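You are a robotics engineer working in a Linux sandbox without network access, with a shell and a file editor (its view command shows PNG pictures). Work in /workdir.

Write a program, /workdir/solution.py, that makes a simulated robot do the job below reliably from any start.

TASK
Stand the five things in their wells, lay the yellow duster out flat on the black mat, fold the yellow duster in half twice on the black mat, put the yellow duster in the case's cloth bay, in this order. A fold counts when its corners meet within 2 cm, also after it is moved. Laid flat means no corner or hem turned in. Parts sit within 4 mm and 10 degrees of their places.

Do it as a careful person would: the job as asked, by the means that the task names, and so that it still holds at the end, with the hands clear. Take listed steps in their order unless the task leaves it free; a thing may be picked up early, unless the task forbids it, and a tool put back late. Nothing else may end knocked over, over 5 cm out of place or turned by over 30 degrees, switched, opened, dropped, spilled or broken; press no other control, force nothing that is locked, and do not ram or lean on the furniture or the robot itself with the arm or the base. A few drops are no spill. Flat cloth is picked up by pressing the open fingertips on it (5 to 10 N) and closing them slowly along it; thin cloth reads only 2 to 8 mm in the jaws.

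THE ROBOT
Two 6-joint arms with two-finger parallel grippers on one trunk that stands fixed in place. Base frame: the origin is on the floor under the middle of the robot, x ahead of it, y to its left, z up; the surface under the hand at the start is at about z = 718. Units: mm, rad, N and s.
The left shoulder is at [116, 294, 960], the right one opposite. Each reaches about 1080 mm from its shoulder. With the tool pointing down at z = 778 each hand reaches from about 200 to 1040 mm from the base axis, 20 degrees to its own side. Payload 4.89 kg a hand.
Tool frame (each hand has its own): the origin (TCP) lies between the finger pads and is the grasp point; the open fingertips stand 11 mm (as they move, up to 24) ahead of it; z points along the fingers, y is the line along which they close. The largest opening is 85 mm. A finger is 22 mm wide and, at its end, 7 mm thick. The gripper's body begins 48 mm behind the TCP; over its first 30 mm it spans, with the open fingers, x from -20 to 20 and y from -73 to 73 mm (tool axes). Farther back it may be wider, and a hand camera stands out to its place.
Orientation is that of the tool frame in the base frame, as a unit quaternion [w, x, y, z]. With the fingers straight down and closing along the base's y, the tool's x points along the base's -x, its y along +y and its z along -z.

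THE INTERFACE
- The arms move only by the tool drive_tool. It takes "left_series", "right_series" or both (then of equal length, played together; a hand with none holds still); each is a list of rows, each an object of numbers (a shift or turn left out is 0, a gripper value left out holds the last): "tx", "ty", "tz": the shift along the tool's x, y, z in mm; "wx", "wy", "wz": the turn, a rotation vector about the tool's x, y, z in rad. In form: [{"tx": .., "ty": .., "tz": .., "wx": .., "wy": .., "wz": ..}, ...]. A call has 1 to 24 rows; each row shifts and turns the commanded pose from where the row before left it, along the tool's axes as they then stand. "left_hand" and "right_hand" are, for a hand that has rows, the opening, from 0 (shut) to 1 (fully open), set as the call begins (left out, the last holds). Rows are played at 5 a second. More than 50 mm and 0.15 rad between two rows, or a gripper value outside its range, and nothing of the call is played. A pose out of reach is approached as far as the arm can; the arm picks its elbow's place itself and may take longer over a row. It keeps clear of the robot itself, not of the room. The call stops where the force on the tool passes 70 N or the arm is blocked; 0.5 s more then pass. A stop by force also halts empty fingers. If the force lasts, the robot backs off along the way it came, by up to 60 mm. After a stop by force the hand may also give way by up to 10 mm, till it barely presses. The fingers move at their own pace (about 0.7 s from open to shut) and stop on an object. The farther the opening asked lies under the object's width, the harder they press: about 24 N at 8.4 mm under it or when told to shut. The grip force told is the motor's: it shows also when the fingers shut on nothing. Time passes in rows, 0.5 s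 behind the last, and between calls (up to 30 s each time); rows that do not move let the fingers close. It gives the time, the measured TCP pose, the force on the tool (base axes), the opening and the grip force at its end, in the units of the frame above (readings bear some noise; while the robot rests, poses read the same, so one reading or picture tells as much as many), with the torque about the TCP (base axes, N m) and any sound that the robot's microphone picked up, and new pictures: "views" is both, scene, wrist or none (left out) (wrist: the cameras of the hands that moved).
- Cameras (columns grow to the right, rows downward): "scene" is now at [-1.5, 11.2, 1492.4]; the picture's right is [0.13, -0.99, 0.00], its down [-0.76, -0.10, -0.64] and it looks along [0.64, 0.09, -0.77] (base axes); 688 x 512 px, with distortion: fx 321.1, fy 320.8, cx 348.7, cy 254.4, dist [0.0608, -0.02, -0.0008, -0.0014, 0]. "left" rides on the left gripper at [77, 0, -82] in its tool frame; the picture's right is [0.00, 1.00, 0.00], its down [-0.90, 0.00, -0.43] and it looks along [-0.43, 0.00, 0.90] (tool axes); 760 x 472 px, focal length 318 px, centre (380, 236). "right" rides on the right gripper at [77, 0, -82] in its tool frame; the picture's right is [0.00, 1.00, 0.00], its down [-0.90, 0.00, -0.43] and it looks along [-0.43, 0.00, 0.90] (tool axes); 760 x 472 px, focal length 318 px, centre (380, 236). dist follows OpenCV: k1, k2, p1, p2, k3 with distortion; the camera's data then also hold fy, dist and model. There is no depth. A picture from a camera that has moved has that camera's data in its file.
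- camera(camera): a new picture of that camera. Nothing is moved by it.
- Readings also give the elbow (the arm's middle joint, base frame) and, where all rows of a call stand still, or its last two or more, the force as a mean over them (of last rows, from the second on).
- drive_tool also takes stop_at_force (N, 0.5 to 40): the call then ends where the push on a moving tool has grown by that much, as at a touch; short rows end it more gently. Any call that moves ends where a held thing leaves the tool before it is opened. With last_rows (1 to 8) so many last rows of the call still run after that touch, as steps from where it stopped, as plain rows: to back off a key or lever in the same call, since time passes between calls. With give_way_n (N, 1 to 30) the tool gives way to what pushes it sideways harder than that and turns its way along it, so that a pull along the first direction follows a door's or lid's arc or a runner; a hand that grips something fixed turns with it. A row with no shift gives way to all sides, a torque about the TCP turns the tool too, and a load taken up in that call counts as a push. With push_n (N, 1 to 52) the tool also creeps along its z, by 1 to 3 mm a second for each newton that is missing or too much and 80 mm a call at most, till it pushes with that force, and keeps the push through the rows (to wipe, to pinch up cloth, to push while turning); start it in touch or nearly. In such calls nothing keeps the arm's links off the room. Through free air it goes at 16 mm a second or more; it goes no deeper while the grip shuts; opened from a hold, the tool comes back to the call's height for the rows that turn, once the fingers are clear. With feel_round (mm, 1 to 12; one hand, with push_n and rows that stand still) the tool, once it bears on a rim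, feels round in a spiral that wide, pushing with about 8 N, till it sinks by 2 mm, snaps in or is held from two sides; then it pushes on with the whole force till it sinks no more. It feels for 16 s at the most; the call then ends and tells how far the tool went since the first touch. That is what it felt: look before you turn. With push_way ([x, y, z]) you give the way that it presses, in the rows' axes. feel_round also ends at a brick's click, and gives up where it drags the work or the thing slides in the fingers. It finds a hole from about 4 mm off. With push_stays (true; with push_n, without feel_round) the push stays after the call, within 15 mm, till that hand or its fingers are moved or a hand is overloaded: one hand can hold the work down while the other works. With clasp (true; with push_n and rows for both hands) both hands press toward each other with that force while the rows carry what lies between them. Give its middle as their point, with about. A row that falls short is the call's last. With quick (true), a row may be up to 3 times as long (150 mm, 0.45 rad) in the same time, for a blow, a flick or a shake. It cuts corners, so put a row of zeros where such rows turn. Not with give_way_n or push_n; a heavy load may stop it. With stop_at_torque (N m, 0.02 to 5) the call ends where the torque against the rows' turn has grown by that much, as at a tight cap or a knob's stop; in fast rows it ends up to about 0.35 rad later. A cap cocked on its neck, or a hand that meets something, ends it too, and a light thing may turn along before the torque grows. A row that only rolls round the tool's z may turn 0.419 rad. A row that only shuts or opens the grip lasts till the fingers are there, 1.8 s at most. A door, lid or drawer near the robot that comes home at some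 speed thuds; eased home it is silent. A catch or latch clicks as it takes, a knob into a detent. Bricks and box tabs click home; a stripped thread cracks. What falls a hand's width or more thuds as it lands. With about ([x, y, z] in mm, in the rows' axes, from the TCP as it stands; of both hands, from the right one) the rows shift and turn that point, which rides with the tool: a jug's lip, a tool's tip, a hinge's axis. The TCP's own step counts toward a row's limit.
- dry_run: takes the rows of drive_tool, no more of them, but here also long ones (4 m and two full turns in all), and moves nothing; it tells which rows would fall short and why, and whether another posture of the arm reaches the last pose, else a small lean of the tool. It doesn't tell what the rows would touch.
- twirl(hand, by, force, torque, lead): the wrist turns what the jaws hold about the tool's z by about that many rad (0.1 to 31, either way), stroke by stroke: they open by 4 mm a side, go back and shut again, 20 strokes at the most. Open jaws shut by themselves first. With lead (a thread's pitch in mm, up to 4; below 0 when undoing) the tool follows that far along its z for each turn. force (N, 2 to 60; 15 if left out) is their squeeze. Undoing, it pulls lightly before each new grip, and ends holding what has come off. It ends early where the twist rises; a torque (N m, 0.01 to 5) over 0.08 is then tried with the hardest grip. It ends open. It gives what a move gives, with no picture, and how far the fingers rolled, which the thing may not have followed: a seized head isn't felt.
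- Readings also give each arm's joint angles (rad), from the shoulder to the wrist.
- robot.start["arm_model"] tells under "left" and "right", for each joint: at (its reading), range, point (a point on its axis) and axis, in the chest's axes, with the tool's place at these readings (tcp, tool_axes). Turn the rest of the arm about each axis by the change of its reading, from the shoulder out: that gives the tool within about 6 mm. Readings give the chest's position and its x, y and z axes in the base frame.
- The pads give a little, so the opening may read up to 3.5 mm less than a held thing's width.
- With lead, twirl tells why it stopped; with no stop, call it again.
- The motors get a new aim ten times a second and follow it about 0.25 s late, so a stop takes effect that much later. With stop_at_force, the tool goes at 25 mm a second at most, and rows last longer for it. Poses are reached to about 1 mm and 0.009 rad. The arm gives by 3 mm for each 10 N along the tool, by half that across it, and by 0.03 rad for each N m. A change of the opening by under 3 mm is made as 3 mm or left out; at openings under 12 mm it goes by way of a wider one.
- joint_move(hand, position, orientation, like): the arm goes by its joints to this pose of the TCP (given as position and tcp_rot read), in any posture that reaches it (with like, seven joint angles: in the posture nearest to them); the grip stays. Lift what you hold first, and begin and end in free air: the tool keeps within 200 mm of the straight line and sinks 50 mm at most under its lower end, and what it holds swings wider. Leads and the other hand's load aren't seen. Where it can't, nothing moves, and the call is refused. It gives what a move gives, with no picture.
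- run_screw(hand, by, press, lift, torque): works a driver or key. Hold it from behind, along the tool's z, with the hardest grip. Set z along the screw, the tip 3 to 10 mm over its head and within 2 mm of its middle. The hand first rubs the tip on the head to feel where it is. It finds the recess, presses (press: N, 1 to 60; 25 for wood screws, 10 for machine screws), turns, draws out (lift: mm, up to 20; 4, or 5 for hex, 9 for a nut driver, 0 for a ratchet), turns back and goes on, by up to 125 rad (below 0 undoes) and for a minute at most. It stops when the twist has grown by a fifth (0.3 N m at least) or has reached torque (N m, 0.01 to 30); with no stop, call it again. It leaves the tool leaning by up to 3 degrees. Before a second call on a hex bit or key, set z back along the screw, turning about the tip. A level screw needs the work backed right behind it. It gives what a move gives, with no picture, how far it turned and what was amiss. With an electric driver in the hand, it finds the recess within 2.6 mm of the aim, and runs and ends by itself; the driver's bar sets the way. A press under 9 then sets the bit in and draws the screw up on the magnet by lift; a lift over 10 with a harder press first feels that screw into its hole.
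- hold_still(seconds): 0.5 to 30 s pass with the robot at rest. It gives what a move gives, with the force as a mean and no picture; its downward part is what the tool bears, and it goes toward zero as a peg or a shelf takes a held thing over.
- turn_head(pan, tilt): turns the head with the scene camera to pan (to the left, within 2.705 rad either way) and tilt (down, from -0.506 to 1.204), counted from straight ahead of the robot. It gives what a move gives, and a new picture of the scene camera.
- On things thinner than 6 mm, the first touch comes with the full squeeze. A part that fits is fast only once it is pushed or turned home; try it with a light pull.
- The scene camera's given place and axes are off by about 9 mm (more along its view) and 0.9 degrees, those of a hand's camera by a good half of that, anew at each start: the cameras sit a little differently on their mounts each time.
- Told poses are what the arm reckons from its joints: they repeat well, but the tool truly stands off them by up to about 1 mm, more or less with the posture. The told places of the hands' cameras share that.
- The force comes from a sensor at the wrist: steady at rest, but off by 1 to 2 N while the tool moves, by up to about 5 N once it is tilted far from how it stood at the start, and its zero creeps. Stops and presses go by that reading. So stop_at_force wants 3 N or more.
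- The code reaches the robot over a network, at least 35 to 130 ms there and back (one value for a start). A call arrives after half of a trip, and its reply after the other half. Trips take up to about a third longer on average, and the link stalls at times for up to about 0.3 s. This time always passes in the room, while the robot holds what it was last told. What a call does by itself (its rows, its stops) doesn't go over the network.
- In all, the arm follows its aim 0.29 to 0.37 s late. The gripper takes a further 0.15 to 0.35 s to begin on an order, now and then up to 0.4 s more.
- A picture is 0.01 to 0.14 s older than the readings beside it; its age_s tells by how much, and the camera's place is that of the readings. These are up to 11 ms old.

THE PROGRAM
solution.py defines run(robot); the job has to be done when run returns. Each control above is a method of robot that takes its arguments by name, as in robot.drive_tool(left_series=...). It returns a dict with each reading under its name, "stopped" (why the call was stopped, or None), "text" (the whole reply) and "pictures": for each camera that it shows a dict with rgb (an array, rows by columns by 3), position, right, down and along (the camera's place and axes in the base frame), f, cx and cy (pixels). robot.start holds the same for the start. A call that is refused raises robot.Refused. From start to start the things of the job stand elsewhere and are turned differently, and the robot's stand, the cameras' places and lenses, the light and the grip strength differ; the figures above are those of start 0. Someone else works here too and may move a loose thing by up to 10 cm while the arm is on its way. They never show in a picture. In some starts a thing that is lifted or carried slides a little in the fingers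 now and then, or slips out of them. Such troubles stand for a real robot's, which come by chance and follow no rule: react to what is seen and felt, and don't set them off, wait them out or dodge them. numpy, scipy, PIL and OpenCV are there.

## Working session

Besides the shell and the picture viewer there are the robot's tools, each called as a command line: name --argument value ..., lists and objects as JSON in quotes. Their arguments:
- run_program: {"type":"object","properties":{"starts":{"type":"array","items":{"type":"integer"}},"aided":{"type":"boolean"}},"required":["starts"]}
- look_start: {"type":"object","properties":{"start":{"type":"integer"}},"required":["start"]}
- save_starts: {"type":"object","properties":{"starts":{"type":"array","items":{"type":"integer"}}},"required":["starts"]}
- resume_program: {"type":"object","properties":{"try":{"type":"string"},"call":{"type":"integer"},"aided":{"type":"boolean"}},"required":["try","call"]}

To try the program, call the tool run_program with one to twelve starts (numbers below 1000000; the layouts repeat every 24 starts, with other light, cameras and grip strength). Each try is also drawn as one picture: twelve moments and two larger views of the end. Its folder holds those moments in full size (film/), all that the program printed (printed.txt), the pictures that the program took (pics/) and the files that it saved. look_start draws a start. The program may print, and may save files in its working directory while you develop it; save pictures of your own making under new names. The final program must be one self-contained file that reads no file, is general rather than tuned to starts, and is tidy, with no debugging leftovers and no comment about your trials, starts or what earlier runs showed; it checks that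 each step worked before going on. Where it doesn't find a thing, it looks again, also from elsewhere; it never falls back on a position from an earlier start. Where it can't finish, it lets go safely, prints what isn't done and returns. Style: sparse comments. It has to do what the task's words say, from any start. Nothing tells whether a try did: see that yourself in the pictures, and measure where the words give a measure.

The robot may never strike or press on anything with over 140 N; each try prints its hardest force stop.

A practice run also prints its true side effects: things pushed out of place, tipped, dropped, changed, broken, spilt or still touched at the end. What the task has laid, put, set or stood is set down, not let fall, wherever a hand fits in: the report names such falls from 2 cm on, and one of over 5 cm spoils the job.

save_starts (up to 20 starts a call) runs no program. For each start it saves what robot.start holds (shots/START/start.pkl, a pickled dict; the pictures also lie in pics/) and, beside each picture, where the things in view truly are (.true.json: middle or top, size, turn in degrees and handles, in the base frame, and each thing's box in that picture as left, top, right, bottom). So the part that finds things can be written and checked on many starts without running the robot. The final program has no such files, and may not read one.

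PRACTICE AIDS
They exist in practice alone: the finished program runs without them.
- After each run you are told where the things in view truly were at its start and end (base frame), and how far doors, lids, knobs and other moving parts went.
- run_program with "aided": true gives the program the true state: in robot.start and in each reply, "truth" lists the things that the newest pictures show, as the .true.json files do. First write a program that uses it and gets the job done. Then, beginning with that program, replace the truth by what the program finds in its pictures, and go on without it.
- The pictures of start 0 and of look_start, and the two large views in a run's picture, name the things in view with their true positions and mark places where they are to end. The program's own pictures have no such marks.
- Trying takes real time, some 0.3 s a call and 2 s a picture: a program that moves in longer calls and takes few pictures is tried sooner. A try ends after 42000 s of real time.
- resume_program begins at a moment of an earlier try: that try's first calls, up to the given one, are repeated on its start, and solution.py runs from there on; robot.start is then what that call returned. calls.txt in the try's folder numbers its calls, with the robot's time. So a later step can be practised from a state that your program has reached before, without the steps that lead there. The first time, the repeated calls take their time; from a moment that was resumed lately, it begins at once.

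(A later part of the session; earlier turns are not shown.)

```bash
cd /workdir && cat src/g_pack.py
```

```text
# ---------------------------------------------------------------- standing the things in their wells

WELL_VIEWS = [((-170, 0, 60), 270, 2.9), ((-170, 0, 60), 270, 1.7)]
# How far above a thing's foot the fingers end.
GRIP_LEVEL = {"tin": 21.5, "cleaner": 42, "oil": 31, "slide": 33, "tuner": 24}


def grips_from_above(name):
    """Ways to hold a thing to stand it up: the tool's pose in the thing's frame, the width held, and a cost."""
    size = SIZES[name]
    leans = np.radians([0, -12, 12, -24, 24, -36, 36, -47, -57, -66, -78, -90])
    for lean, inset, side in itertools.product(leans, (17, 11, 6), range(1 if name in PROFILES else 2)):
        rot, width = facing(side * np.pi / 2, lean), size[1 - side]
        height = GRIP_LEVEL[name] + inset * np.cos(lean) + 9 * abs(np.sin(lean)) - size[2] / 2
        if lean or inset == 17:
            yield (UP * height - rot[:, 2] * (tip_reach(width) - inset), rot), width, lean ** 2 + (17 - inset) / 15


def grips_from_beside(name):
    size = SIZES[name]
    leans, sides = np.radians([0, -15, 15, -30, 30]), range(0, 4, 4 if name in PROFILES else 1)
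    for lean, way, height, side in itertools.product(leans, (-1, 1), (-5, -15, 8), sides):
        rot, width = facing(side * np.pi / 2, way * np.pi / 2 + lean), size[1 - side % 2]
        yield (UP * height - rot[:, 2] * (tip_reach(width) - 8), rot), width, lean ** 2 + abs(height + 5) / 15


class Packer(Worker):

    def seat(self, name):
        middle = self.case.to_room([*WELLS[name][:2], WELL_FLOOR + SIZES[name][2] / 2])
        return Thing(name, middle, self.case.axes, FOAM_TOP - WELL_FLOOR)

    def seated(self, name):
        return name in self.things and self.things[name].sunk > 0

    def evidence(self, views, name, thing=None):
        others = [other for other in self.things.values() if other.name != name]
        return [Evidence(view, name, self.white, self.bench,
                         [other for other in others
                          if not thing or length(other.middle - view.place) < length(thing.middle - view.place)])
                for view in views]

    def find_case(self, views):
        sights = [(view, view.clear) for view in views]
        case, share = fit_case(self.case, sights, [], (9, 4, 2))
        if share < 0.7:
            _, case = match_sketch(views[0], self.case, RIM[:2], (195, 120), FOAM_TOP, 130,
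                                   np.radians(np.arange(-36, 37, 3)), 4)
            case, share = fit_case(case, sights, [], (9, 4, 2))
        if share < 0.4:
            raise Trouble("the case is not to be seen")
        self.case = case

    def find_things(self, views=None):
        """Finds all five, with a closer look at those that are unclear or don't stand upright."""
        places = WELL_VIEWS if all(map(self.seated, SIZES)) else OVERVIEWS + WELL_VIEWS[:1]
        views = views or [view for place in places for view in self.look_from(self.hand, *place)]
        self.find_case(views)
        scores, self.things = {}, {name: self.seat(name) for name in SIZES if self.seated(name)}
        for name in SIZES:
            scores[name], self.things[name] = self.find(views, name)
            if scores[name] < 0.38:
                del self.things[name]
        for name in SIZES:
            thing = self.things.get(name)
            if not (thing and (thing.sunk or scores[name] > 0.57 and thing.axes[2, 2] > 0.85)):
                self.search(name)

    def search(self, name):
        """Looks closely where a thing seems to be, and then all over the bench."""
        hunch, best = self.things.pop(name, None), 0.42
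        spots = [(-280, -190, 30), (120, -190, 30), (-80, -40, 30), (-330, 30, 0), (-150, 170, 0), (100, 150, 0), MAT]
        for count, spot in enumerate([self.bench.to_local(hunch.middle)] + spots if hunch else spots):
            views = [view for yaw in (-0.9, 0.9) for view in self.look_from(self.hand, spot, 260, np.pi / 2 + yaw, 0.15)]
            score, thing = self.find(views, name, hunch) if views else (0, None)
            if score > best:
                best, self.things[name] = score, thing
            if best > (0.48 if hunch and count == 0 else 0.55):
                return

    def find(self, views, name, hunch=None):
        """Looks for a thing in its well first, then anywhere. Gives how well it fits, and the thing."""
        seat = self.seat(name)
        evidence = self.evidence(views, name, seat)
        score = fitness(evidence, snap(evidence, seat, (3, 2, 1), (0.3, 0.3, 0.1, 0.003, 0.003, 0.003)))[0]
        if score > 0.47:
            return score, seat
        free = find_thing(self.evidence(views, name), name, self.bench, self.clearance, hunch)
        return free if free[0] > score else (score, seat)

    def access(self, thing, grip, openings, obstacles, picking):
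        """The best turn about a thing's own axis to reach it with a grip: (cost, tool pose, opening), or None."""
        chain, options = self.chain[self.hand], []
        axes = thing.axes
        if thing.round:
            axes = tool_axes(axes[:, 2], np.cross(UP, axes[:, 2]) if abs(axes[2, 2]) < 0.99 else self.bench.axes[:, 1])
        for angle in np.linspace(0, 2 * np.pi, 36 if thing.round else 2, endpoint=False):
            p, rot = compose((thing.middle, axes @ turn(UP * angle)), grip)
            back = unit(UP - rot[:, 2]) * 65 if picking else UP * 40
            joints = [chain.solve(p + back * k, rot, margin=0.03) for k in (0, 0.5, 1)]
            if any(q is None for q in joints) or np.abs(joints[0] - joints[2]).max() > 1:
                continue
            q = joints[0]
            strain = (2 * ramp(-q[2], -0.6, 0) ** 2 + 0.05 * abs(q[5]) + 0.5 * ramp(abs(q[5]), 2.85, 3.05)
                      + ramp(abs(np.cos(q[4])), 0.5, 1) + (1 + rot[2, 2]))
            for narrower, opening in enumerate(openings):
                local = hand_balls(opening)
                balls = np.vstack([self.balls(self.hand, p + back * k, rot, q, local)
                                   for k, q in zip((0, 0.5, 1), joints)] + [placed(hand_balls(openings[-1] - 8), p, rot)])
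                balls[:, 3] += np.minimum(balls[:, 3] - 3.7, 20) * 0.3
                gap = obstacles.gap(balls)
                if gap > 0.5:
                    options.append((strain + 3 / (gap + 1.5) + 0.15 * narrower, (p, rot), opening))
                if gap > 12:
                    break
        return min(options, key=lambda option: option[0], default=None)

    def plan(self, name, goal):
        """The best way to bring a thing to a goal: (cost, pick pose, opening, place pose, width), or None."""
        obstacles, plans = self.obstacles(without=[name]), []
        thing = self.things[name]
        for start in [thing] + (thing.twins() if name == "slide" and thing.axes[2, 2] < 0.5 else []):
            for grip, width, cost in grips_from_above(name) if goal.axes[2, 2] > 0.5 else grips_from_beside(name):
                if plans and cost > min(plan[0] for plan in plans):
                    continue
                place = self.access(goal, grip, [width + 10], obstacles, False)
                pick = place and self.access(start, grip, [width + 26, width + 16, width + 8], obstacles, True)
                if pick:
                    plans.append((cost + place[0] + pick[0], pick[1], pick[2], place[1], width))
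        return min(plans, key=lambda plan: plan[0], default=None)

    def as_expected(self, view, near):
        """Whether the things about a place, as far as a picture shows them well, are still where they were."""
        for name, thing in self.things.items():
            evidence = self.evidence([view], name, thing)
            if not thing.sunk and length(thing.middle - near) < 200 and evidence[0].scores(thing)[1] > 0.7:
                if fitness(evidence, snap(evidence, thing, (3, 2, 1), (1, 1, 1, 0.03, 0.03, 0.03))) < 0.25:
                    return False
        return True

    def pick(self, name, pose, opening, width):
        """Takes a thing up. Returns it as it lies in the tool's frame."""
        hand, thing = self.hand, self.things[name]
        p, rot = pose
        back = unit(UP - rot[:, 2])
        self.travel(hand, p + back * 65, rot, grip=opening)
        view = self.look(hand)
        if not self.as_expected(view, thing.middle):
            raise Trouble("something has been moved")
        seen = snap(self.evidence([view], name, thing), thing, (3, 2, 1), (0.5, 0.5, 0.05, 0.002, 0.002, 0.02))
        p, rot = compose((seen.middle, seen.axes), compose(inverse((thing.middle, thing.axes)), pose))
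        if self.move(hand, p, rot, stop_at_force=8):
            self.move(hand, p + back * 65, rot)
            raise Trouble(f"the fingers met something at the {name}")
        self.jaws({hand: width + 3}, rows=2)
        self.jaws({hand: width - 12}, rows=3)
        if abs(self.width(hand) - width + 1) > 4:
            self.jaws({hand: opening}, rows=3)
            self.move(hand, p + back * 65, rot)
            raise Trouble(f"the {name} was missed")
        del self.things[name]
        held = seen.moved(*inverse(self.pose(hand)))
        self.move(hand, p + UP * 19, rot, step=10)
        overhang = -190 - self.bench.to_local(seen.middle)[1]
        if overhang > 15 and self.width(hand) > width - 5:
            with contextlib.suppress(Trouble):
                self.travel(hand, p + UP * 27 + self.bench.axes[:, 1] * overhang, rot, load=held.balls(), highest=0)
        return held

    def in_hand(self, held, width):
        """Looks how a thing now lies in the fingers."""
        if self.width(self.hand) < width - 5:
            raise Trouble(f"the {held.name} slipped from the fingers")
        view = self.look(self.hand)
        evidence = [Evidence(view, held.name, self.white, self.bench)]
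        p, rot = view.tool
        ticks = np.arange(-12, 12.1, 1.5)
        shifts = np.array([(x, 0, z) for x in ticks for z in ticks])
        squared = tool_axes(held.axes[:, 2] * [1, 0, 1], np.array([0, 1.0, 0]))
        if not held.round:
            squared = max((squared @ turn(UP * k * np.pi / 2) for k in range(4)), key=lambda a: np.sum(a * held.axes))
        held = Thing(held.name, held.middle * [1, 0, 1], squared)
        tries = []
        for angle in np.radians([0, -4, 4, -8, 8, -13, 13, -19, 19, -26, 26]):
            thing = held.moved(p, rot @ turn([0, angle, 0]))
            scores = fitness(evidence, thing, shifts @ rot.T)
            tries.append((scores.max(), thing.moved(rot @ shifts[scores.argmax()], np.eye(3))))
        guesses = [held.moved(p, rot)] + [thing for _, thing in sorted(tries, key=lambda pair: -pair[0])[:3]]
        fits = [snap(evidence, guess, (3, 2, 1, 0.7), (0.5, 0.1, 0.5, 0.002, 0.01, 0.002), rot) for guess in guesses]
        scores = [fitness(evidence, thing)[0] + 0.05 * (thing is fits[0]) for thing in fits]
        return fits[int(np.argmax(scores))].moved(*inverse(view.tool)), view

    def put(self, held, width, pose, goal):
        """Carries a thing to its goal and sets it down there, or else on a free spot."""
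        hand, name = self.hand, held.name
        for attempt in range(8):
            if attempt == 5:
                goal, pose = self.refuge(held, width)
            try:
                self.travel(hand, pose[0] + UP * (goal.sunk + 24), pose[1], load=held.balls(), step=35)
            except Trouble:
                continue
            self.jaws({hand: width - 12})
            held, view = self.in_hand(held, width)
            goal = self.well_in(view, held) if goal.sunk else goal
            before, pose = pose, self.aligned(held, pose[1], goal)
            if length(pose[0] - before[0]) < 6 and self.lower(pose, goal.sunk):
                break
        else:
            self.move(hand, at_height(self.pose(hand)[0], self.bench.origin[2] + 30), stop_at_force=6)
            goal = held.moved(*self.pose(hand))
        self.jaws({hand: width + 9}, rows=4)
        self.things[name] = goal
        p, rot = self.pose(hand)
        self.move(hand, p + unit(UP * 1.5 - rot[:, 2]) * 60, step=25)

    def well_in(self, view, held):
        """The seat for a held thing, as the picture from above its well shows it."""
        usable = view.clear.copy()
        for thing in [*self.things.values(), held.moved(*view.tool)]:
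            usable &= ~ndimage.binary_dilation(view.shadow(thing.skin(around=24)), iterations=2)
        empty = [name for name in WELLS if not self.seated(name)]
        case, share = fit_case(self.case, [(view, usable)], empty, (7, 3.5, 2))
        if share > 0.4:
            self.case = fit_case(case, [(view, usable)], [held.name], (2.5, 1.5), with_rim=False)[0]
        else:
            self.find_case([view])
        return self.seat(held.name)

    def lower(self, pose, depth):
        """Lowers what is held to a pose, feeling for the hole if it meets the rim. Returns whether it got there."""
        hand, (p, rot) = self.hand, pose
        self.move(hand, p + UP * (depth + 5), rot, step=10)
        self.move(hand, p - UP * 3, rot, step=2.5, stop_at_force=7)
        if depth and self.pose(hand)[0][2] > p[2] + 4:
            self.drive(**{hand + "_series": [{"tx": 0.0}]}, push_n=8, feel_round=4, push_way=(-rot[2]).tolist())
        if self.pose(hand)[0][2] < p[2] + (4 if depth else 8):
            return True
        self.move(hand, self.pose(hand)[0] + UP * 25, step=10)
        return False

    @staticmethod
    def aligned(held, rot, goal):
        """The tool pose, with axes near rot, that brings a held thing to the goal."""
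        axes = rot @ held.axes
        if held.round:
            axes = tool_axes(goal.axes[:, 2], axes[:, 1])
        else:
            axes = goal.axes @ turn(UP * np.pi * (axes[:, 0] @ goal.axes[:, 0] < 0))
        return compose((goal.middle, axes), inverse((held.middle, held.axes)))

    def free_spots(self, thing, lying):
        """Poses on the board, clear of the rest, that stand a thing up or lay it with its top toward the arm."""
        others = np.array([other.middle for other in self.things.values() if other.name != thing.name] + [0 * UP])
        places = self.bench.to_room([(x, -185, BOARD_TOP) for x in range(-130, 81, 35)])
        places = places[~inside(self.case.to_local(places), CASE, 45)]
        for place in sorted(places, key=lambda p: -length(others - p).min())[:4]:
            axes = self.bench.axes
            if lying and abs(thing.axes[2, 2]) < 0.7:
                axes = turn(UP * (bearing(self.chain[self.hand].base - place) - bearing(thing.axes[:, 2]))) @ thing.axes
                axes = tool_axes(at_height(axes[:, 2], 0), axes[:, 1])
            if length(others - place).min() > 70:
                yield Thing(thing.name, place - UP * Thing(thing.name, 0 * UP, axes).skin(around=36)[:, 2].min(), axes)

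    def refuge(self, held, width):
        """A free spot for a held thing, and the tool's pose there."""
        grip, now = inverse((held.middle, held.axes)), held.moved(*self.pose(self.hand))
        for goal in itertools.chain(self.free_spots(now, False), self.free_spots(now, True)):
            place = self.access(goal, grip, [width + 10], self.obstacles(), False)
            if place:
                return goal, place[1]
        raise Trouble(f"there is no place to set the {held.name} down")

    def goals(self):
        """What may be done next: a thing into its well, or else onto a free spot, to be taken anew from there."""
        waiting = [name for name in GRIP_LEVEL if name in self.things and not self.seated(name)]
        yield from map(self.seat, waiting)
        for lying, name in itertools.product((False, True), waiting):
            yield from self.free_spots(self.things[name], lying)

    def pack_next(self):
        for goal in self.goals():
            plan = self.plan(goal.name, goal)
            if plan:
                _, pick, opening, place, width = plan
                self.put(self.pick(goal.name, pick, opening, width), width, place, goal)
                return self.seated(goal.name)
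        raise Trouble("what is left can't be reached")

    def pack(self, views):
        for _ in range(10):
            self.find_things(views)
            views = None
            if all(map(self.seated, SIZES)):
                return
            try:
                while self.pack_next() and not all(map(self.seated, SIZES)):
                    pass
            except Trouble as trouble:
                print(f"Looking again: {trouble}.")
        raise Trouble("not in its well: " + ", ".join(name for name in SIZES if not self.seated(name)))
```

```bash
cd /workdir && cat dev/lib.py dev/cl.py dev/t15.py src/x_exp6.py src/x_exp7.py src/x_common.py; ls runs
```

```text
import glob,pickle,json,sys,time,os
sys.path.insert(0,'/workdir/dev')
from mont import mont
SRC=''.join(open(f).read() for f in sorted(glob.glob('/workdir/src/[a-w]_*.py')))
open('/tmp/_src.py','w').write(SRC)
exec(compile(SRC,'/tmp/_src.py','exec'))
np.set_printoptions(suppress=True,precision=2,linewidth=170)
STARTS=sorted(int(os.path.basename(d)) for d in glob.glob('/workdir/shots/*'))
def start(n): return pickle.load(open(f'/workdir/shots/{n}/start.pkl','rb'))
def truth(n):
    T={}
    for f in glob.glob(f'/workdir/shots/{n}/pics/*.true.json'):
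        for t in json.load(open(f))['things']: T[t['name']]=t
    return T
def true_frame(T):
    m=T["case's cloth bay"];return Frame(np.array(m['top'])-UP*17,np.radians(m['yaw']))

def tool_of(r,h):
    w,x,y,z=r[h+'_tcp_rot'];return np.array(r[h+'_position']),Rotation.from_quat([x,y,z,w]).as_matrix()
def logs(pat,cal=False):
    for d in sorted(glob.glob('/workdir/runs/'+pat),key=lambda d:int(d.split('start')[1])):
        if not os.path.exists(d+'/log.pkl'): continue
        L=pickle.load(open(d+'/log.pkl','rb'));T={}
        for r in L:
            for t in r.get('truth',[]): T[t['name']]=t
        V=[View(p,np.zeros(6),tool_of(r,c),r[c+'_width']) for r in L[1:] for c,p in r['pictures'].items()]
        if not cal: yield d,V,T;continue
        m,m2,o,y=pickle.load(open(d+'/cal.pkl','rb'))
        for i,v in enumerate(V): v.remount(m2 if i<2 else m)
        yield d,V,T,Frame(o,y)
def survey(V,n):
    class R: pass
    r=R();r.start=start(n);w=Worker(r);w.find_bench();F=w.bench
    L=V[2:];Rr=V[:2]
    s,F=match_sketch(L[0],F,(-70,0),(215,140),FOAM_TOP,70,np.radians(np.arange(-5,5.1)),3);S=[(L[0],F,(-70,0,FOAM_TOP))];sc=[s]
    for v in L[1:4]:
        s,f=match_sketch(v,F,(-170,0),(110,135),FOAM_TOP,40,np.radians(np.arange(-3,3.1)),2);sc.append(s);S.append((v,f,(-170,0,FOAM_TOP)))
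    def mm(v):
        s,f=match_sketch(v,F,MAT[:2],(235,235),0,40,np.radians(np.arange(-3,3.1)),3);sc.append(s);return (v,f,MAT)
    S.append(mm(L[4]))
    m,F=calibrate(S,F)
    m2,_=calibrate([mm(v) for v in Rr],F,True)
    return m,m2,F,np.array(sc)
NAMES={'cleaner':'gloss cleaner bottle','oil':'string oil bottle','tuner':'pocket tuner','tin':'fret paste tin','slide':'brass slide'}
def draw(v,th,size=110,k=2):
    c=v.project(th.middle);im=cv2.resize(cv2.getRectSubPix(v.rgb[...,::-1].copy(),(size,size),tuple(map(float,np.clip(c,0,2000)))),None,fx=k,fy=k,interpolation=cv2.INTER_CUBIC)
    for u in v.project(th.outline(v.place,3)[0]):
        q=np.int32(((u-c+size/2)*k-.5).round())
        if 0<=q.min() and q.max()<len(im): im[q[1],q[0]]=255,255,0
    return im

def logs2(pat):
    for d in sorted(glob.glob('/workdir/runs/'+pat),key=lambda d:(d.split('_start')[0],int(d.split('start')[1]))):
        if not os.path.exists(d+'/log2.pkl'): continue
        D=pickle.load(open(d+'/log2.pkl','rb'));F=Frame(*D['bench'])
        for k in sorted({r.get('k',0) for r in D['log']}-{0}):
            rs=[r for r in D['log'] if r.get('k')==k];T={t['name']:t for r in rs for t in r.get('truth',[])}
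            yield d.split('/')[-1].replace('start','')+':%d'%k,lambda rs=rs:[View(p,D['mount'][c],tool_of(r,c),r[c+'_width']) for r in rs for c,p in r['pictures'].items() if c!='scene'][-3:],F,D['white'],T.get('yellow duster')
exec(open('/workdir/dev/lib.py').read())
import re
ims=[]
for tag,V,F,white,T in logs2(sys.argv[1]):
    if len(sys.argv)>4 and not re.search(sys.argv[4],tag): continue
    V=V();v=V[len(V)//2];c=MAT;H=230;t=np.arange(-H,H,1.)
    im=v.sample(v.rgb,F.grid(c[0]+t,c[1]-t,1))[...,::-1].astype(np.uint8).copy()
    px=lambda p:(int(p[0]-c[0]+H),int(H-p[1]+c[1]))
    try:
        S=Spread(V,F,white)
        if os.environ.get('REL'): im=cv2.applyColorMap(np.uint8(np.clip(ndimage.map_coordinates(S.relief,np.meshgrid(c[1]-t-S.low[1],c[0]+t-S.low[0],indexing='ij'),order=0)*255/1.5,0,255)),cv2.COLORMAP_INFERNO)
        for p,r in list(zip(S.ring,S.raised))[::5]: cv2.circle(im,px(p),1,(0,255,0) if r<2 else (255,255,0) if r<3 else (0,0,255),-1)
        for i,s in S.corners().items():
            q=px(S.ring[i])
            if s>0.05: cv2.putText(im,'%.1f'%s,(q[0]+5,q[1]),0,.55,(255,255,255))
    except Trouble: pass
    for p in F.to_local(T['own_corners']) if T else (): cv2.circle(im,px(p),4,(255,0,0),-1)
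    cv2.putText(im,tag+' %.2f'%(S.area/SIDE**2),(3,16),0,.6,(0,0,255),2);ims.append(im)
mont(ims,int(sys.argv[2]),'/workdir/dev/m1.png',float(sys.argv[3]))
exec(open('/workdir/dev/lib.py').read())
class R: pass
for tag,V,F,white,T in logs2('023_*'):
    r=R();r.start=start(int(tag[4:].split(':')[0]));w=Folder(r);w.bench=w.case=F;t0=time.time()
    S=Spread(V(),F,white);w.see_cloth=lambda:S
    def carry(P,*a): print(tag,{h:(F.to_local(p[0][0])-MAT,F.to_local(p[-1][0])-MAT) for h,p in P.items()},round(time.time()-t0));raise Trouble
    w.carry=carry
    try: w.flatten()
    except Trouble as e: pass
def run(robot):
    x=X(robot);b=x.b
    C=x.L('scene');z=x.z
    RR={'right':facing(bearing(-x.ex)),'left':facing(bearing(-x.ex))}
    side={'left':x.ex,'right':-x.ex}
    C[3]+=x.ey*14-x.ex*14
    S={'left':at_height((C[3]+C[0])/2,z),'right':at_height((C[2]+C[1])/2,z)}
    b.follow({h:[(S[h]+UP*150,RR[h])] for h in HANDS})
    x.pinch2({h:(S[h]+side[h]*18,RR[h]) for h in HANDS},w=44)
    C=x.L(tag='pinched')
    m=(S['left']+S['right'])/2;off={h:-side[h]*140 for h in HANDS}
    x.carry(off,RR,[m+UP*200,x.M(0,-130,190)],step=30);x.L('scene')
    x.carry(off,RR,[x.M(0,-80,160),x.M(0,-10,110),x.M(0,80,45),x.M(0,100,32)],step=20);x.L('left','end')
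    b.jaws({'left':40,'right':40},rows=3)
    b.follow({h:[(b.pose(h)[0]+UP*70,b.pose(h)[1])] for h in HANDS});x.L('left')
    c=at_height(x.T['yellow duster']['centre'],z)
    RR={'right':facing(bearing(-x.ey)),'left':facing(bearing(x.ey))}
    off={'left':-x.ey*62,'right':x.ey*62}
    b.follow({h:[(c+off[h]*2.4+UP*120,RR[h])] for h in HANDS})
    x.pinch2({h:(c+off[h],RR[h]) for h in HANDS},w=50,n=8);x.L('left','pinched')
    x.carry(off,RR,[c+UP*200,x.M(120,32,190)],step=30);x.L('left')
    x.carry(off,RR,[x.M(70,32,160),x.M(0,32,110),x.M(-90,32,45),x.M(-130,32,34)],step=20);x.L('left','end')
    b.jaws({'left':40,'right':40},rows=3)
    b.follow({h:[(b.pose(h)[0]+UP*70,b.pose(h)[1])] for h in HANDS});x.L('left');x.L()
    b.move('right',np.array([450,-450,1050.]),facing(0))
def run(robot):
    x=X(robot);b=x.b
    C=x.L('scene');z=x.z
    K=(np.array(x.T['yellow duster']['corners'])-x.mat)@np.c_[x.ex,x.ey,UP];print(K.round().tolist())
    R=facing(bearing(x.ey))
    p=x.M(np.sort(K[:,0])[:2].mean()+O[0],K[:,1].mean()+O[1])
    b.move('left',p+UP*100,R,grip=W)
    x.pinch2({'left':(p,R)},w=W,n=8);x.L('left','pinched')
    B=lambda u,h:(x.bay+u*x.ex+O[1]*x.ey+UP*h,R)
    for P in PATH:
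        b.follow({'left':[B(*q) for q in P]},step=15);x.L('left')
    b.jaws({'left':W},rows=4)
    b.follow({'left':[B(P[-1][0],120)]});x.L('left')
    b.follow({'left':[B(0,220)]});x.L('left')
    print(((np.array(x.T['yellow duster']['corners'])-x.bay)@np.c_[x.ex,x.ey,UP]).round().tolist())
O=(8,0);W=40;PATH=[[(180,85),(140,105)],[(90,105)],[(30,80)],[(-30,65)],[(-75,52)]]

import pickle,time
class X:
    def __init__(s,robot):
        if 'arm_model' not in robot.start: print('no model');robot.start['arm_model']=pickle.load(open('/workdir/shots/0/start.pkl','rb'))['arm_model']
        s.robot=robot;s.b=Body(robot);s.T0=time.time();s.T={}
    def say(s,tag):
        r=s.b.reading
        print(tag,r['time_s'],round(time.time()-s.T0),*[(r[h+'_position'],r[h+'_force'],r[h+'_width']) for h in HANDS],(r['stopped'] or '')[:90])
    def look(s,c):
        r=s.robot.camera(camera=c)
        for t in r['truth']: s.T[t['name']]=t
        d=[t for t in r['truth'] if t['name']=='yellow duster']
        if d: print('   ',d[0]['own_corners'],d[0]['lies_open'],d[0]['top_z'],{k:v for k,v in d[0].items() if k not in('own_corners','lies_open','top_z','name','centre','corners','box')});return np.array(d[0]['own_corners'])
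    def frame(s):
        m=s.T["case's cloth bay"];a=np.radians(m['yaw']);s.ex=heading(a);s.ey=heading(a+np.pi/2);s.z=m['top'][2]-17
        s.bay=at_height(m['top'],s.z);s.mat=s.bay+365*s.ex-32*s.ey
    def M(s,x,y,z=0): return s.mat+x*s.ex+y*s.ey+z*UP
    def pinch(s,h,p,R,w=40,n=6):
        b=s.b
        b.move(h,at_height(p,s.z+70),R,grip=w)
        b.move(h,at_height(p,s.z+34),R)
        b.move(h,at_height(p,s.z+10),R,stop_at_force=4)
        b.jaws({h:0},rows=6,push_n=n);s.say('pinch '+h)
        b.move(h,at_height(p,s.z+32),R)
    def pinch2(s,T,w=40,n=6):
        b=s.b
        for hh,kw in ((70,dict(grip={h:w for h in T})),(33,{})):
            b.follow({h:[(at_height(p,s.z+hh),R)] for h,(p,R) in T.items()},**kw)
        b.follow({h:[(at_height(p,s.z+26),R)] for h,(p,R) in T.items()})
        b.jaws({h:w for h in T},rows=3,push_n=n);s.say('press')
        b.jaws({h:0 for h in T},rows=5,push_n=n);s.say('pinch')
    def over(s):
        b=s.b
        b.follow({'left':[(np.array([500,400,1000.]),facing(0))],'right':[(s.M(45,0,400),facing(bearing(-s.ex)))]})
        return s.look('right')
    def L(s,c='right',tag=''):
        import io,contextlib
        with contextlib.redirect_stdout(io.StringIO()): C=s.look(c)
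        if not hasattr(s,'mat'): s.frame()
        if C is None: return
        d=s.T['yellow duster']
        print(tag,((C-s.mat)@np.c_[s.ex,s.ey,UP]).round().astype(int).tolist(),d['lies_open'],d['top_z']-s.z,[(((s.b.pose(h)[0]-s.mat)@np.c_[s.ex,s.ey,UP]).round().astype(int).tolist(),s.b.width(h)) for h in HANDS],(s.b.reading['stopped'] or '')[:150])
        return C
    def say(s,t): pass
    def carry(s,off,R,pts,**kw):
        return s.b.follow({h:[(p+off[h],R[h]) for p in pts] for h in off},**kw)
003_start0
004_start0
006_start0
007_start0
008_start0
009_start0
010_start0
011_start0
012_start0
013_start0
014_start0
015_start0
016_start0
017_start0
019_start1
019_start10
019_start11
019_start14
019_start16
019_start19
019_start2
019_start21
019_start22
019_start23
019_start3
019_start5
020_start22
021_start0
021_start5
021_start7
022_start1
022_start10
022_start14
022_start19
022_start21
022_start22
023_start0
023_start1
023_start16
023_start2
023_start22
023_start3
024_start0
024_start1
024_start16
024_start2
024_start22
024_start3
```

```bash
cd /workdir && cat runs/024_start*/trace.txt | cut -c1-200 | head -120; python dev/cl.py '024_*' 7 0.55
```

```text
27 t46/43 cloth 1 area 0.294 stray 50.4 [324, 208, 140, 112] ([[56, -11, 1], [-43, 7, 1], [-143, 98, 1], [62, 70, 1]], 0.31, 56)
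32 t61/81 pinch True [('l', [36, 50, 26], 3.5)]
37 t79/162 carry True [('l', [-1, 134, 105], 1)]
47 t94/175 cloth 2 area 0.507 stray 66.3 [239, 360, 138, 340] ([[34, -108, 3], [52, -253, 4], [-87, -139, 1], [-21, 158, 3]], 0.53, 29)
52 t109/213 pinch True [('l', [-69, -122, 27], 2.7), ('r', [-16, 128, 26], 2.0)]
56 t122/282 carry True [('l', [-134, -128, 105], 1), ('r', [-135, 129, 105], 1)]
66 t144/301 cloth 3 area 0.723 stray 15.5 [152, 318, 304, 344] ([[133, 54, 1], [-5, -230, 5], [-91, -138, 1], [-146, 168, 1]], 0.73, 21)
71 t162/353 pinch True [('l', [-84, 144, 26], 2.3), ('r', [100, 55, 26], 2.7)]
75 t177/410 carry True [('l', [-76, 134, 105], 1), ('r', [128, 135, 106], 1)]
86 t200/429 cloth 4 area 0.981 stray 10.3 [318, 314, 306, 306] ([[158, 157, 1], [162, -152, 4], [-151, -154, 1], [-145, 162, 1]], 0.98, 16)
91 t219/473 pinch True [('l', [-138, -121, 26], 2.3), ('r', [-135, 130, 26], 2.7)]
95 t233/516 carry True [('l', [-135, -126, 105], 1), ('r', [-135, 126, 104], 0)]
105 t254/533 cloth 5 area 0.993 stray 7.1 [313, 318, 308, 313] ([[134, 175, 1], [152, -142, 4], [-154, -159, 2], [-170, 149, 1]], 0.99, 14)
110 t267/553 pinch True [('l', [-129, 143, 26], 2.3), ('r', [101, 160, 26], 2.3)]
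114 t281/598 carry True [('l', [-104, 135, 105], 0), ('r', [129, 134, 105], 1)]
125 t304/615 cloth 6 area 0.984 stray 9.8 [318, 309, 312, 307] ([[157, 150, 2], [159, -152, 3], [-156, -153, 1], [-145, 161, 1]], 0.97, 16)
130 t319/639    STOP row 1 (right hand): the held thing left the tool; the comma [0.7, 0.0, 3.8] [0.5, -0.4, 0.2] [-0.9, -0.1, 2.9]
130 t320/639 pinch True [('l', [-143, -118, 26], 2.3), ('r', [-138, 138, 27], 2.3)]
134 t334/679 carry True [('l', [-135, -127, 108], 0), ('r', [-136, 131, 108], 1)]
134 t334/679 end
27 t46/41 cloth 1 area 0.271 stray 34.8 [242, 90, 226, 174] ([[79, -3, 0], [-18, -63, 2], [-139, -14, 0], [31, 37, 0]], 0.3, 48)
33 t64/99 pinch True [('l', [-76, -61, 26], 2.8)]
38 t81/179 carry True [('l', [-135, 0, 105], 0)]
48 t98/195 cloth 2 area 0.431 stray 49.3 [304, 117, 372, 167] ([[201, -26, 0], [-2, -130, 3], [-98, 5, 0], [132, 54, 0]], 0.46, 28)
53 t111/237 pinch True [('l', [-70, 47, 27], 8.0), ('r', [99, 38, 28], 5.6)]
57 t125/314 carry True [('l', [-42, 134, 104], 1), ('r', [128, 136, 104], 1)]
68 t148/334 cloth 3 area 0.443 stray 43.6 [295, 130, 274, 191] ([[234, 97, 0], [79, -35, 3], [-60, 106, 1], [160, 166, 4]], 0.48, 35)
73 t160/367 pinch True [('l', [-4, 145, 26], 3.2), ('r', [147, 148, 29], 3.6)]
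78 t176/441 carry True [('l', [-135, -77, 106], 2), ('r', [-134, 75, 105], 1)]
88 t197/460 cloth 4 area 0.445 stray 43.7 [219, 227, 153, 318] ([[-111, 162, 0], [54, 46, 3], [-87, -78, 0], [-154, 90, 3]], 0.47, 43)
93 t208/476 pinch True [('l', [-112, 127, 25], 2.4)]
98 t225/522 carry True [('l', [-134, -1, 104], 2)]
108 t242/536 cloth 5 area 0.366 stray 30.0 [335, 166, 362, 46] ([[-149, 30, 0], [98, -1, 1], [251, 35, -7], [139, 24, 18]], 0.42, 25)
113 t258/568 pinch True [('l', [-124, 12, 27], 2.8), ('r', [59, 19, 27], 3.6)]
117 t273/633 carry True [('l', [-91, 135, 105], 1), ('r', [93, 135, 104], 1)]
128 t296/651 cloth 6 area 0.350 stray 55.0 [388, 137, 304, 121] ([[-127, 165, 0], [99, -3, 0], [203, 21, 5], [99, 88, 11]], 0.38, 32)
133 t311/678 pinch True [('l', [102, 34, 26], 2.8)]
138 t329/740 carry True [('l', [0, 133, 105], 2)]
138 t329/740 end
27 t44/41 cloth 1 area 0.257 stray 35.9 [273, 70, 240, 138] ([[97, -17, 2], [2, -7, 2], [-92, 51, 2], [90, 28, 3]], 0.28, 70)
33 t59/73 pinch True [('l', [-9, 79, 27], 2.0)]
38 t74/155 carry True [('l', [-1, 136, 104], 1)]
48 t89/169 cloth 2 area 0.370 stray 39.3 [126, 347, 175, 226] ([[34, -164, 2], [10, -187, 4], [-40, -20, 3], [40, 59, 2]], 0.4, 35)
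55 t114/205 pinch True [('r', [-2, -150, 28], 2.4)]
60 t130/270 carry True [('r', [-136, 1, 105], 1)]
71 t154/292 cloth 3 area 0.450 stray 26.6 [249, 171, 338, 163] ([[-46, -24, 2], [-52, -53, 5], [183, -47, 2], [187, 3, 3]], 0.47, 30)
78 t190/353 pinch True [('r', [148, -37, 27], 2.8)]
83 t206/408 carry True [('r', [0, -135, 105], 0)]
94 t230/427 cloth 4 area 0.246 stray 24.2 [112, 219, 100, 274] ([[-22, 1, 2], [10, -18, 2], [21, -160, 2], [40, -146, 9]], 0.28, 51)
101 t252/463 pinch True [('r', [-59, 84, 27], 4.3)]
106 t267/521 carry True [('r', [-135, 1, 106], 1)]
117 t292/540 cloth 5 area 0.437 stray 32.5 [235, 222, 383, 105] ([[-93, -23, 2], [-44, -17, 2], [175, 66, 2], [140, -82, 2]], 0.46, 46)
124 t314/563 pinch True [('r', [105, -71, 26], 2.4)]
129 t329/608 carry True [('r', [1, -137, 106], 2)]
140 t353/625 cloth 6 area 0.549 stray 45.0 [208, 273, 154, 401] ([[15, 64, 29], [-79, 232, 4], [99, 16, 2], [3, -169, 2]], 0.57, 35)
146 t371/650 pinch True [('r', [-58, 200, 26], 2.8)]
151 t388/705 carry True [('r', [1, 135, 104], 1)]
151 t388/705 end
27 t47/42 cloth 1 area 0.288 stray 50.8 [313, 205, 120, 138] ([[96, 30, 2], [0, 40, 4], [-111, 82, 2], [72, 102, 2]], 0.3, 71)
33 t65/94 pinch True [('l', [36, 102, 26], 3.0)]
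38 t81/169 carry True [('l', [0, 135, 104], 1)]
48 t96/182 cloth 2 area 0.456 stray 42.5 [175, 422, 160, 237] ([[46, -148, 3], [41, -243, 5], [-19, -79, 2], [23, 157, 2]], 0.48, 34)
53 t133/250 pinch True [('l', [19, 127, 27], 2.2)]
58 t150/317 carry True [('l', [0, 135, 106], 0)]
68 t165/331 cloth 3 area 0.370 stray 37.2 [157, 384, 90, 277] ([[60, -114, 2], [120, -223, 15], [-60, -147, 2], [-23, 156, 2]], 0.39, 35)
74 t183/367 pinch True [('l', [-42, -124, 29], 3.3), ('r', [-16, 115, 27], 1.9)]
78 t197/432 carry True [('l', [-135, -121, 105], 1), ('r', [-134, 120, 104], 1)]
89 t222/453 cloth 4 area 0.361 stray 43.9 [161, 378, 100, 264] ([[-43, -108, 2], [1, -171, 2], [-157, -133, 2], [-127, 164, 2]], 0.38, 33)
95 t241/490 pinch True [('l', [-142, -80, 29], 3.3), ('r', [-133, 117, 27], 2.2)]
99 t255/549 carry True [('l', [-134, -99, 106], 1), ('r', [-134, 100, 104], 1)]
109 t276/566 cloth 5 area 0.311 stray 15.9 [150, 269, 101, 310] ([[-43, -133, 2], [-5, -185, 2], [-61, -134, 2], [-128, 145, 14]], 0.34, 38)
115 t299/609 pinch True [('r', [-126, -145, 29], 3.7)]
120 t315/658 carry True [('r', [1, -135, 105], 1)]
130 t336/675 cloth 6 area 0.381 stray 24.2 [141, 305, 165, 218] ([[38, 29, 3], [5, -43, 2], [-28, -56, 2], [-89, 83, 2]], 0.4, 32)
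135 t349/698 pinch True [('l', [-47, 35, 27], 2.2)]
140 t365/753 carry True [('l', [-135, 0, 104], 1)]
140 t365/753 end
27 t50/45 cloth 1 area 0.271 stray 32.9 [264, 78, 240, 143] ([[94, -10, 0], [5, -16, 2], [-115, 27, 0], [76, 28, 0]], 0.29, 53)
33 t64/83 pinch True [('l', [-14, 72, 26], 2.3)]
38 t80/168 carry True [('l', [0, 135, 104], 0)]
48 t95/182 cloth 2 area 0.465 stray 58.9 [58, 362, 263, 330] ([[40, -161, 0], [39, -184, 5], [-169, 49, 0], [80, 92, 8]], 0.48, 30)
53 t112/208 pinch True [('l', [-139, 37, 25], 2.3)]
58 t128/266 carry True [('l', [-135, -1, 104], 1)]
68 t146/283 cloth 3 area 0.365 stray 35.9 [341, 161, 366, 57] ([[257, -14, -17], [103, 52, 0], [-155, 24, 0], [151, 3, 0]], 0.42, 19)
73 t159/317 pinch True [('l', [-134, 11, 26], 2.3), ('r', [93, 34, 27], 2.1)]
77 t174/377 carry True [('l', [-114, 134, 106], 1), ('r', [115, 136, 105], 1)]
88 t198/400 cloth 4 area 0.518 stray 42.0 [321, 252, 129, 292] ([[139, -11, 2], [32, -99, 3], [-129, 152, 0], [134, 65, 0]], 0.53, 27)
94 t220/433 pinch True [('l', [21, -65, 25], 2.3), ('r', [-109, 95, 25], 2.3)]
98 t235/484 carry True [('l', [-135, -128, 105], 0), ('r', [-134, 78, 104], 1)]
108 t257/500 cloth 5 area 0.870 stray 16.3 [311, 284, 303, 276] ([[149, -177, 0], [-154, -162, 5], [-119, 137, 5], [151, 78, 3]], 0.89, 26)
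113 t271/522 pinch True [('l', [-94, 97, 25], 2.3), ('r', [117, 95, 25], 2.3)]
117 t284/580 carry True [('l', [-84, 135, 106], 0), ('r', [128, 136, 105], 1)]
128 t308/598 cloth 6 area 0.949 stray 7.9 [321, 299, 298, 306] ([[166, -119, 0], [-147, -121, 2], [-137, 187, 0], [157, 184, 0]], 0.95, 16)
133 t328/632 pinch True [('l', [-134, -87, 25], 2.3), ('r', [-130, 109, 25], 3.9)]
137 t342/672 carry True [('l', [-135, -128, 105], 0), ('r', [-135, 67, 103], 0)]
137 t342/672 end
27 t47/43 cloth 1 area 0.296 stray 41.1 [312, 205, 130, 124] ([[42, -16, 1], [-40, 13, 2], [-136, 79, 1], [52, 76, 1]], 0.32, 59)
32 t58/69 pinch True [('l', [26, 54, 26], 2.4)]
37 t76/158 carry True [('l', [0, 135, 105], 0)]
47 t90/172 cloth 2 area 0.557 stray 26.1 [271, 267, 179, 318] ([[-6, -78, 3], [72, -236, 1], [-145, -110, 1], [-20, 163, 2]], 0.58, 33)
52 t104/196 pinch True [('l', [-117, -87, 26], 2.4), ('r', [-20, 128, 26], 2.4)]
56 t118/248 carry True [('l', [-136, -128, 106], 1), ('r', [-135, 108, 104], 0)]
66 t139/267 cloth 3 area 0.972 stray 11.0 [315, 314, 301, 309] ([[152, 152, 1], [151, -162, 2], [-159, -158, 3], [-160, 143, 1]], 0.98, 17)
71 t155/296 pinch True [('l', [-143, -144, 26], 2.4), ('r', [-141, 68, 26], 2.4)]
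75 t168/346 carry True [('l', [-135, -106, 105], 1), ('r', [-135, 105, 105], 0)]
85 t189/364 cloth 4 area 0.964 stray 11.6 [312, 314, 301, 306] ([[153, 190, 1], [152, -124, 2], [-155, -122, 3], [-162, 182, 1]], 0.98, 17)
90 t209/402 pinch True [('l', [-140, -85, 26], 2.4), ('r', [-139, 78, 26], 2.4)]
94 t223/446 carry True [('l', [-135, -83, 105], 1), ('r', [-135, 81, 105], 1)]
104 t244/463 cloth 5 area 0.924 stray 39.7 [310, 318, 291, 297] ([[154, 192, 1], [150, -120, 2], [-153, -116, 3], [-78, 111, 1]], 0.93, 18)
110 t282/515 pinch True [('l', [118, -104, 26], 2.4)]
115 t299/562 carry True [('l', [-136, -2, 103], 2)]
125 t316/576 cloth 6 area 0.410 stray 52.8 [364, 173, 332, 84] ([[150, -31, 1], [-161, -24, 1], [48, 13, 1], [244, -6, -13]], 0.46, 31)
131 t331/603 pinch True [('l', [1, -21, 28], 2.8)]
136 t347/672 carry True [('l', [-135, 0, 105], 1)]
136 t347/672 end
```

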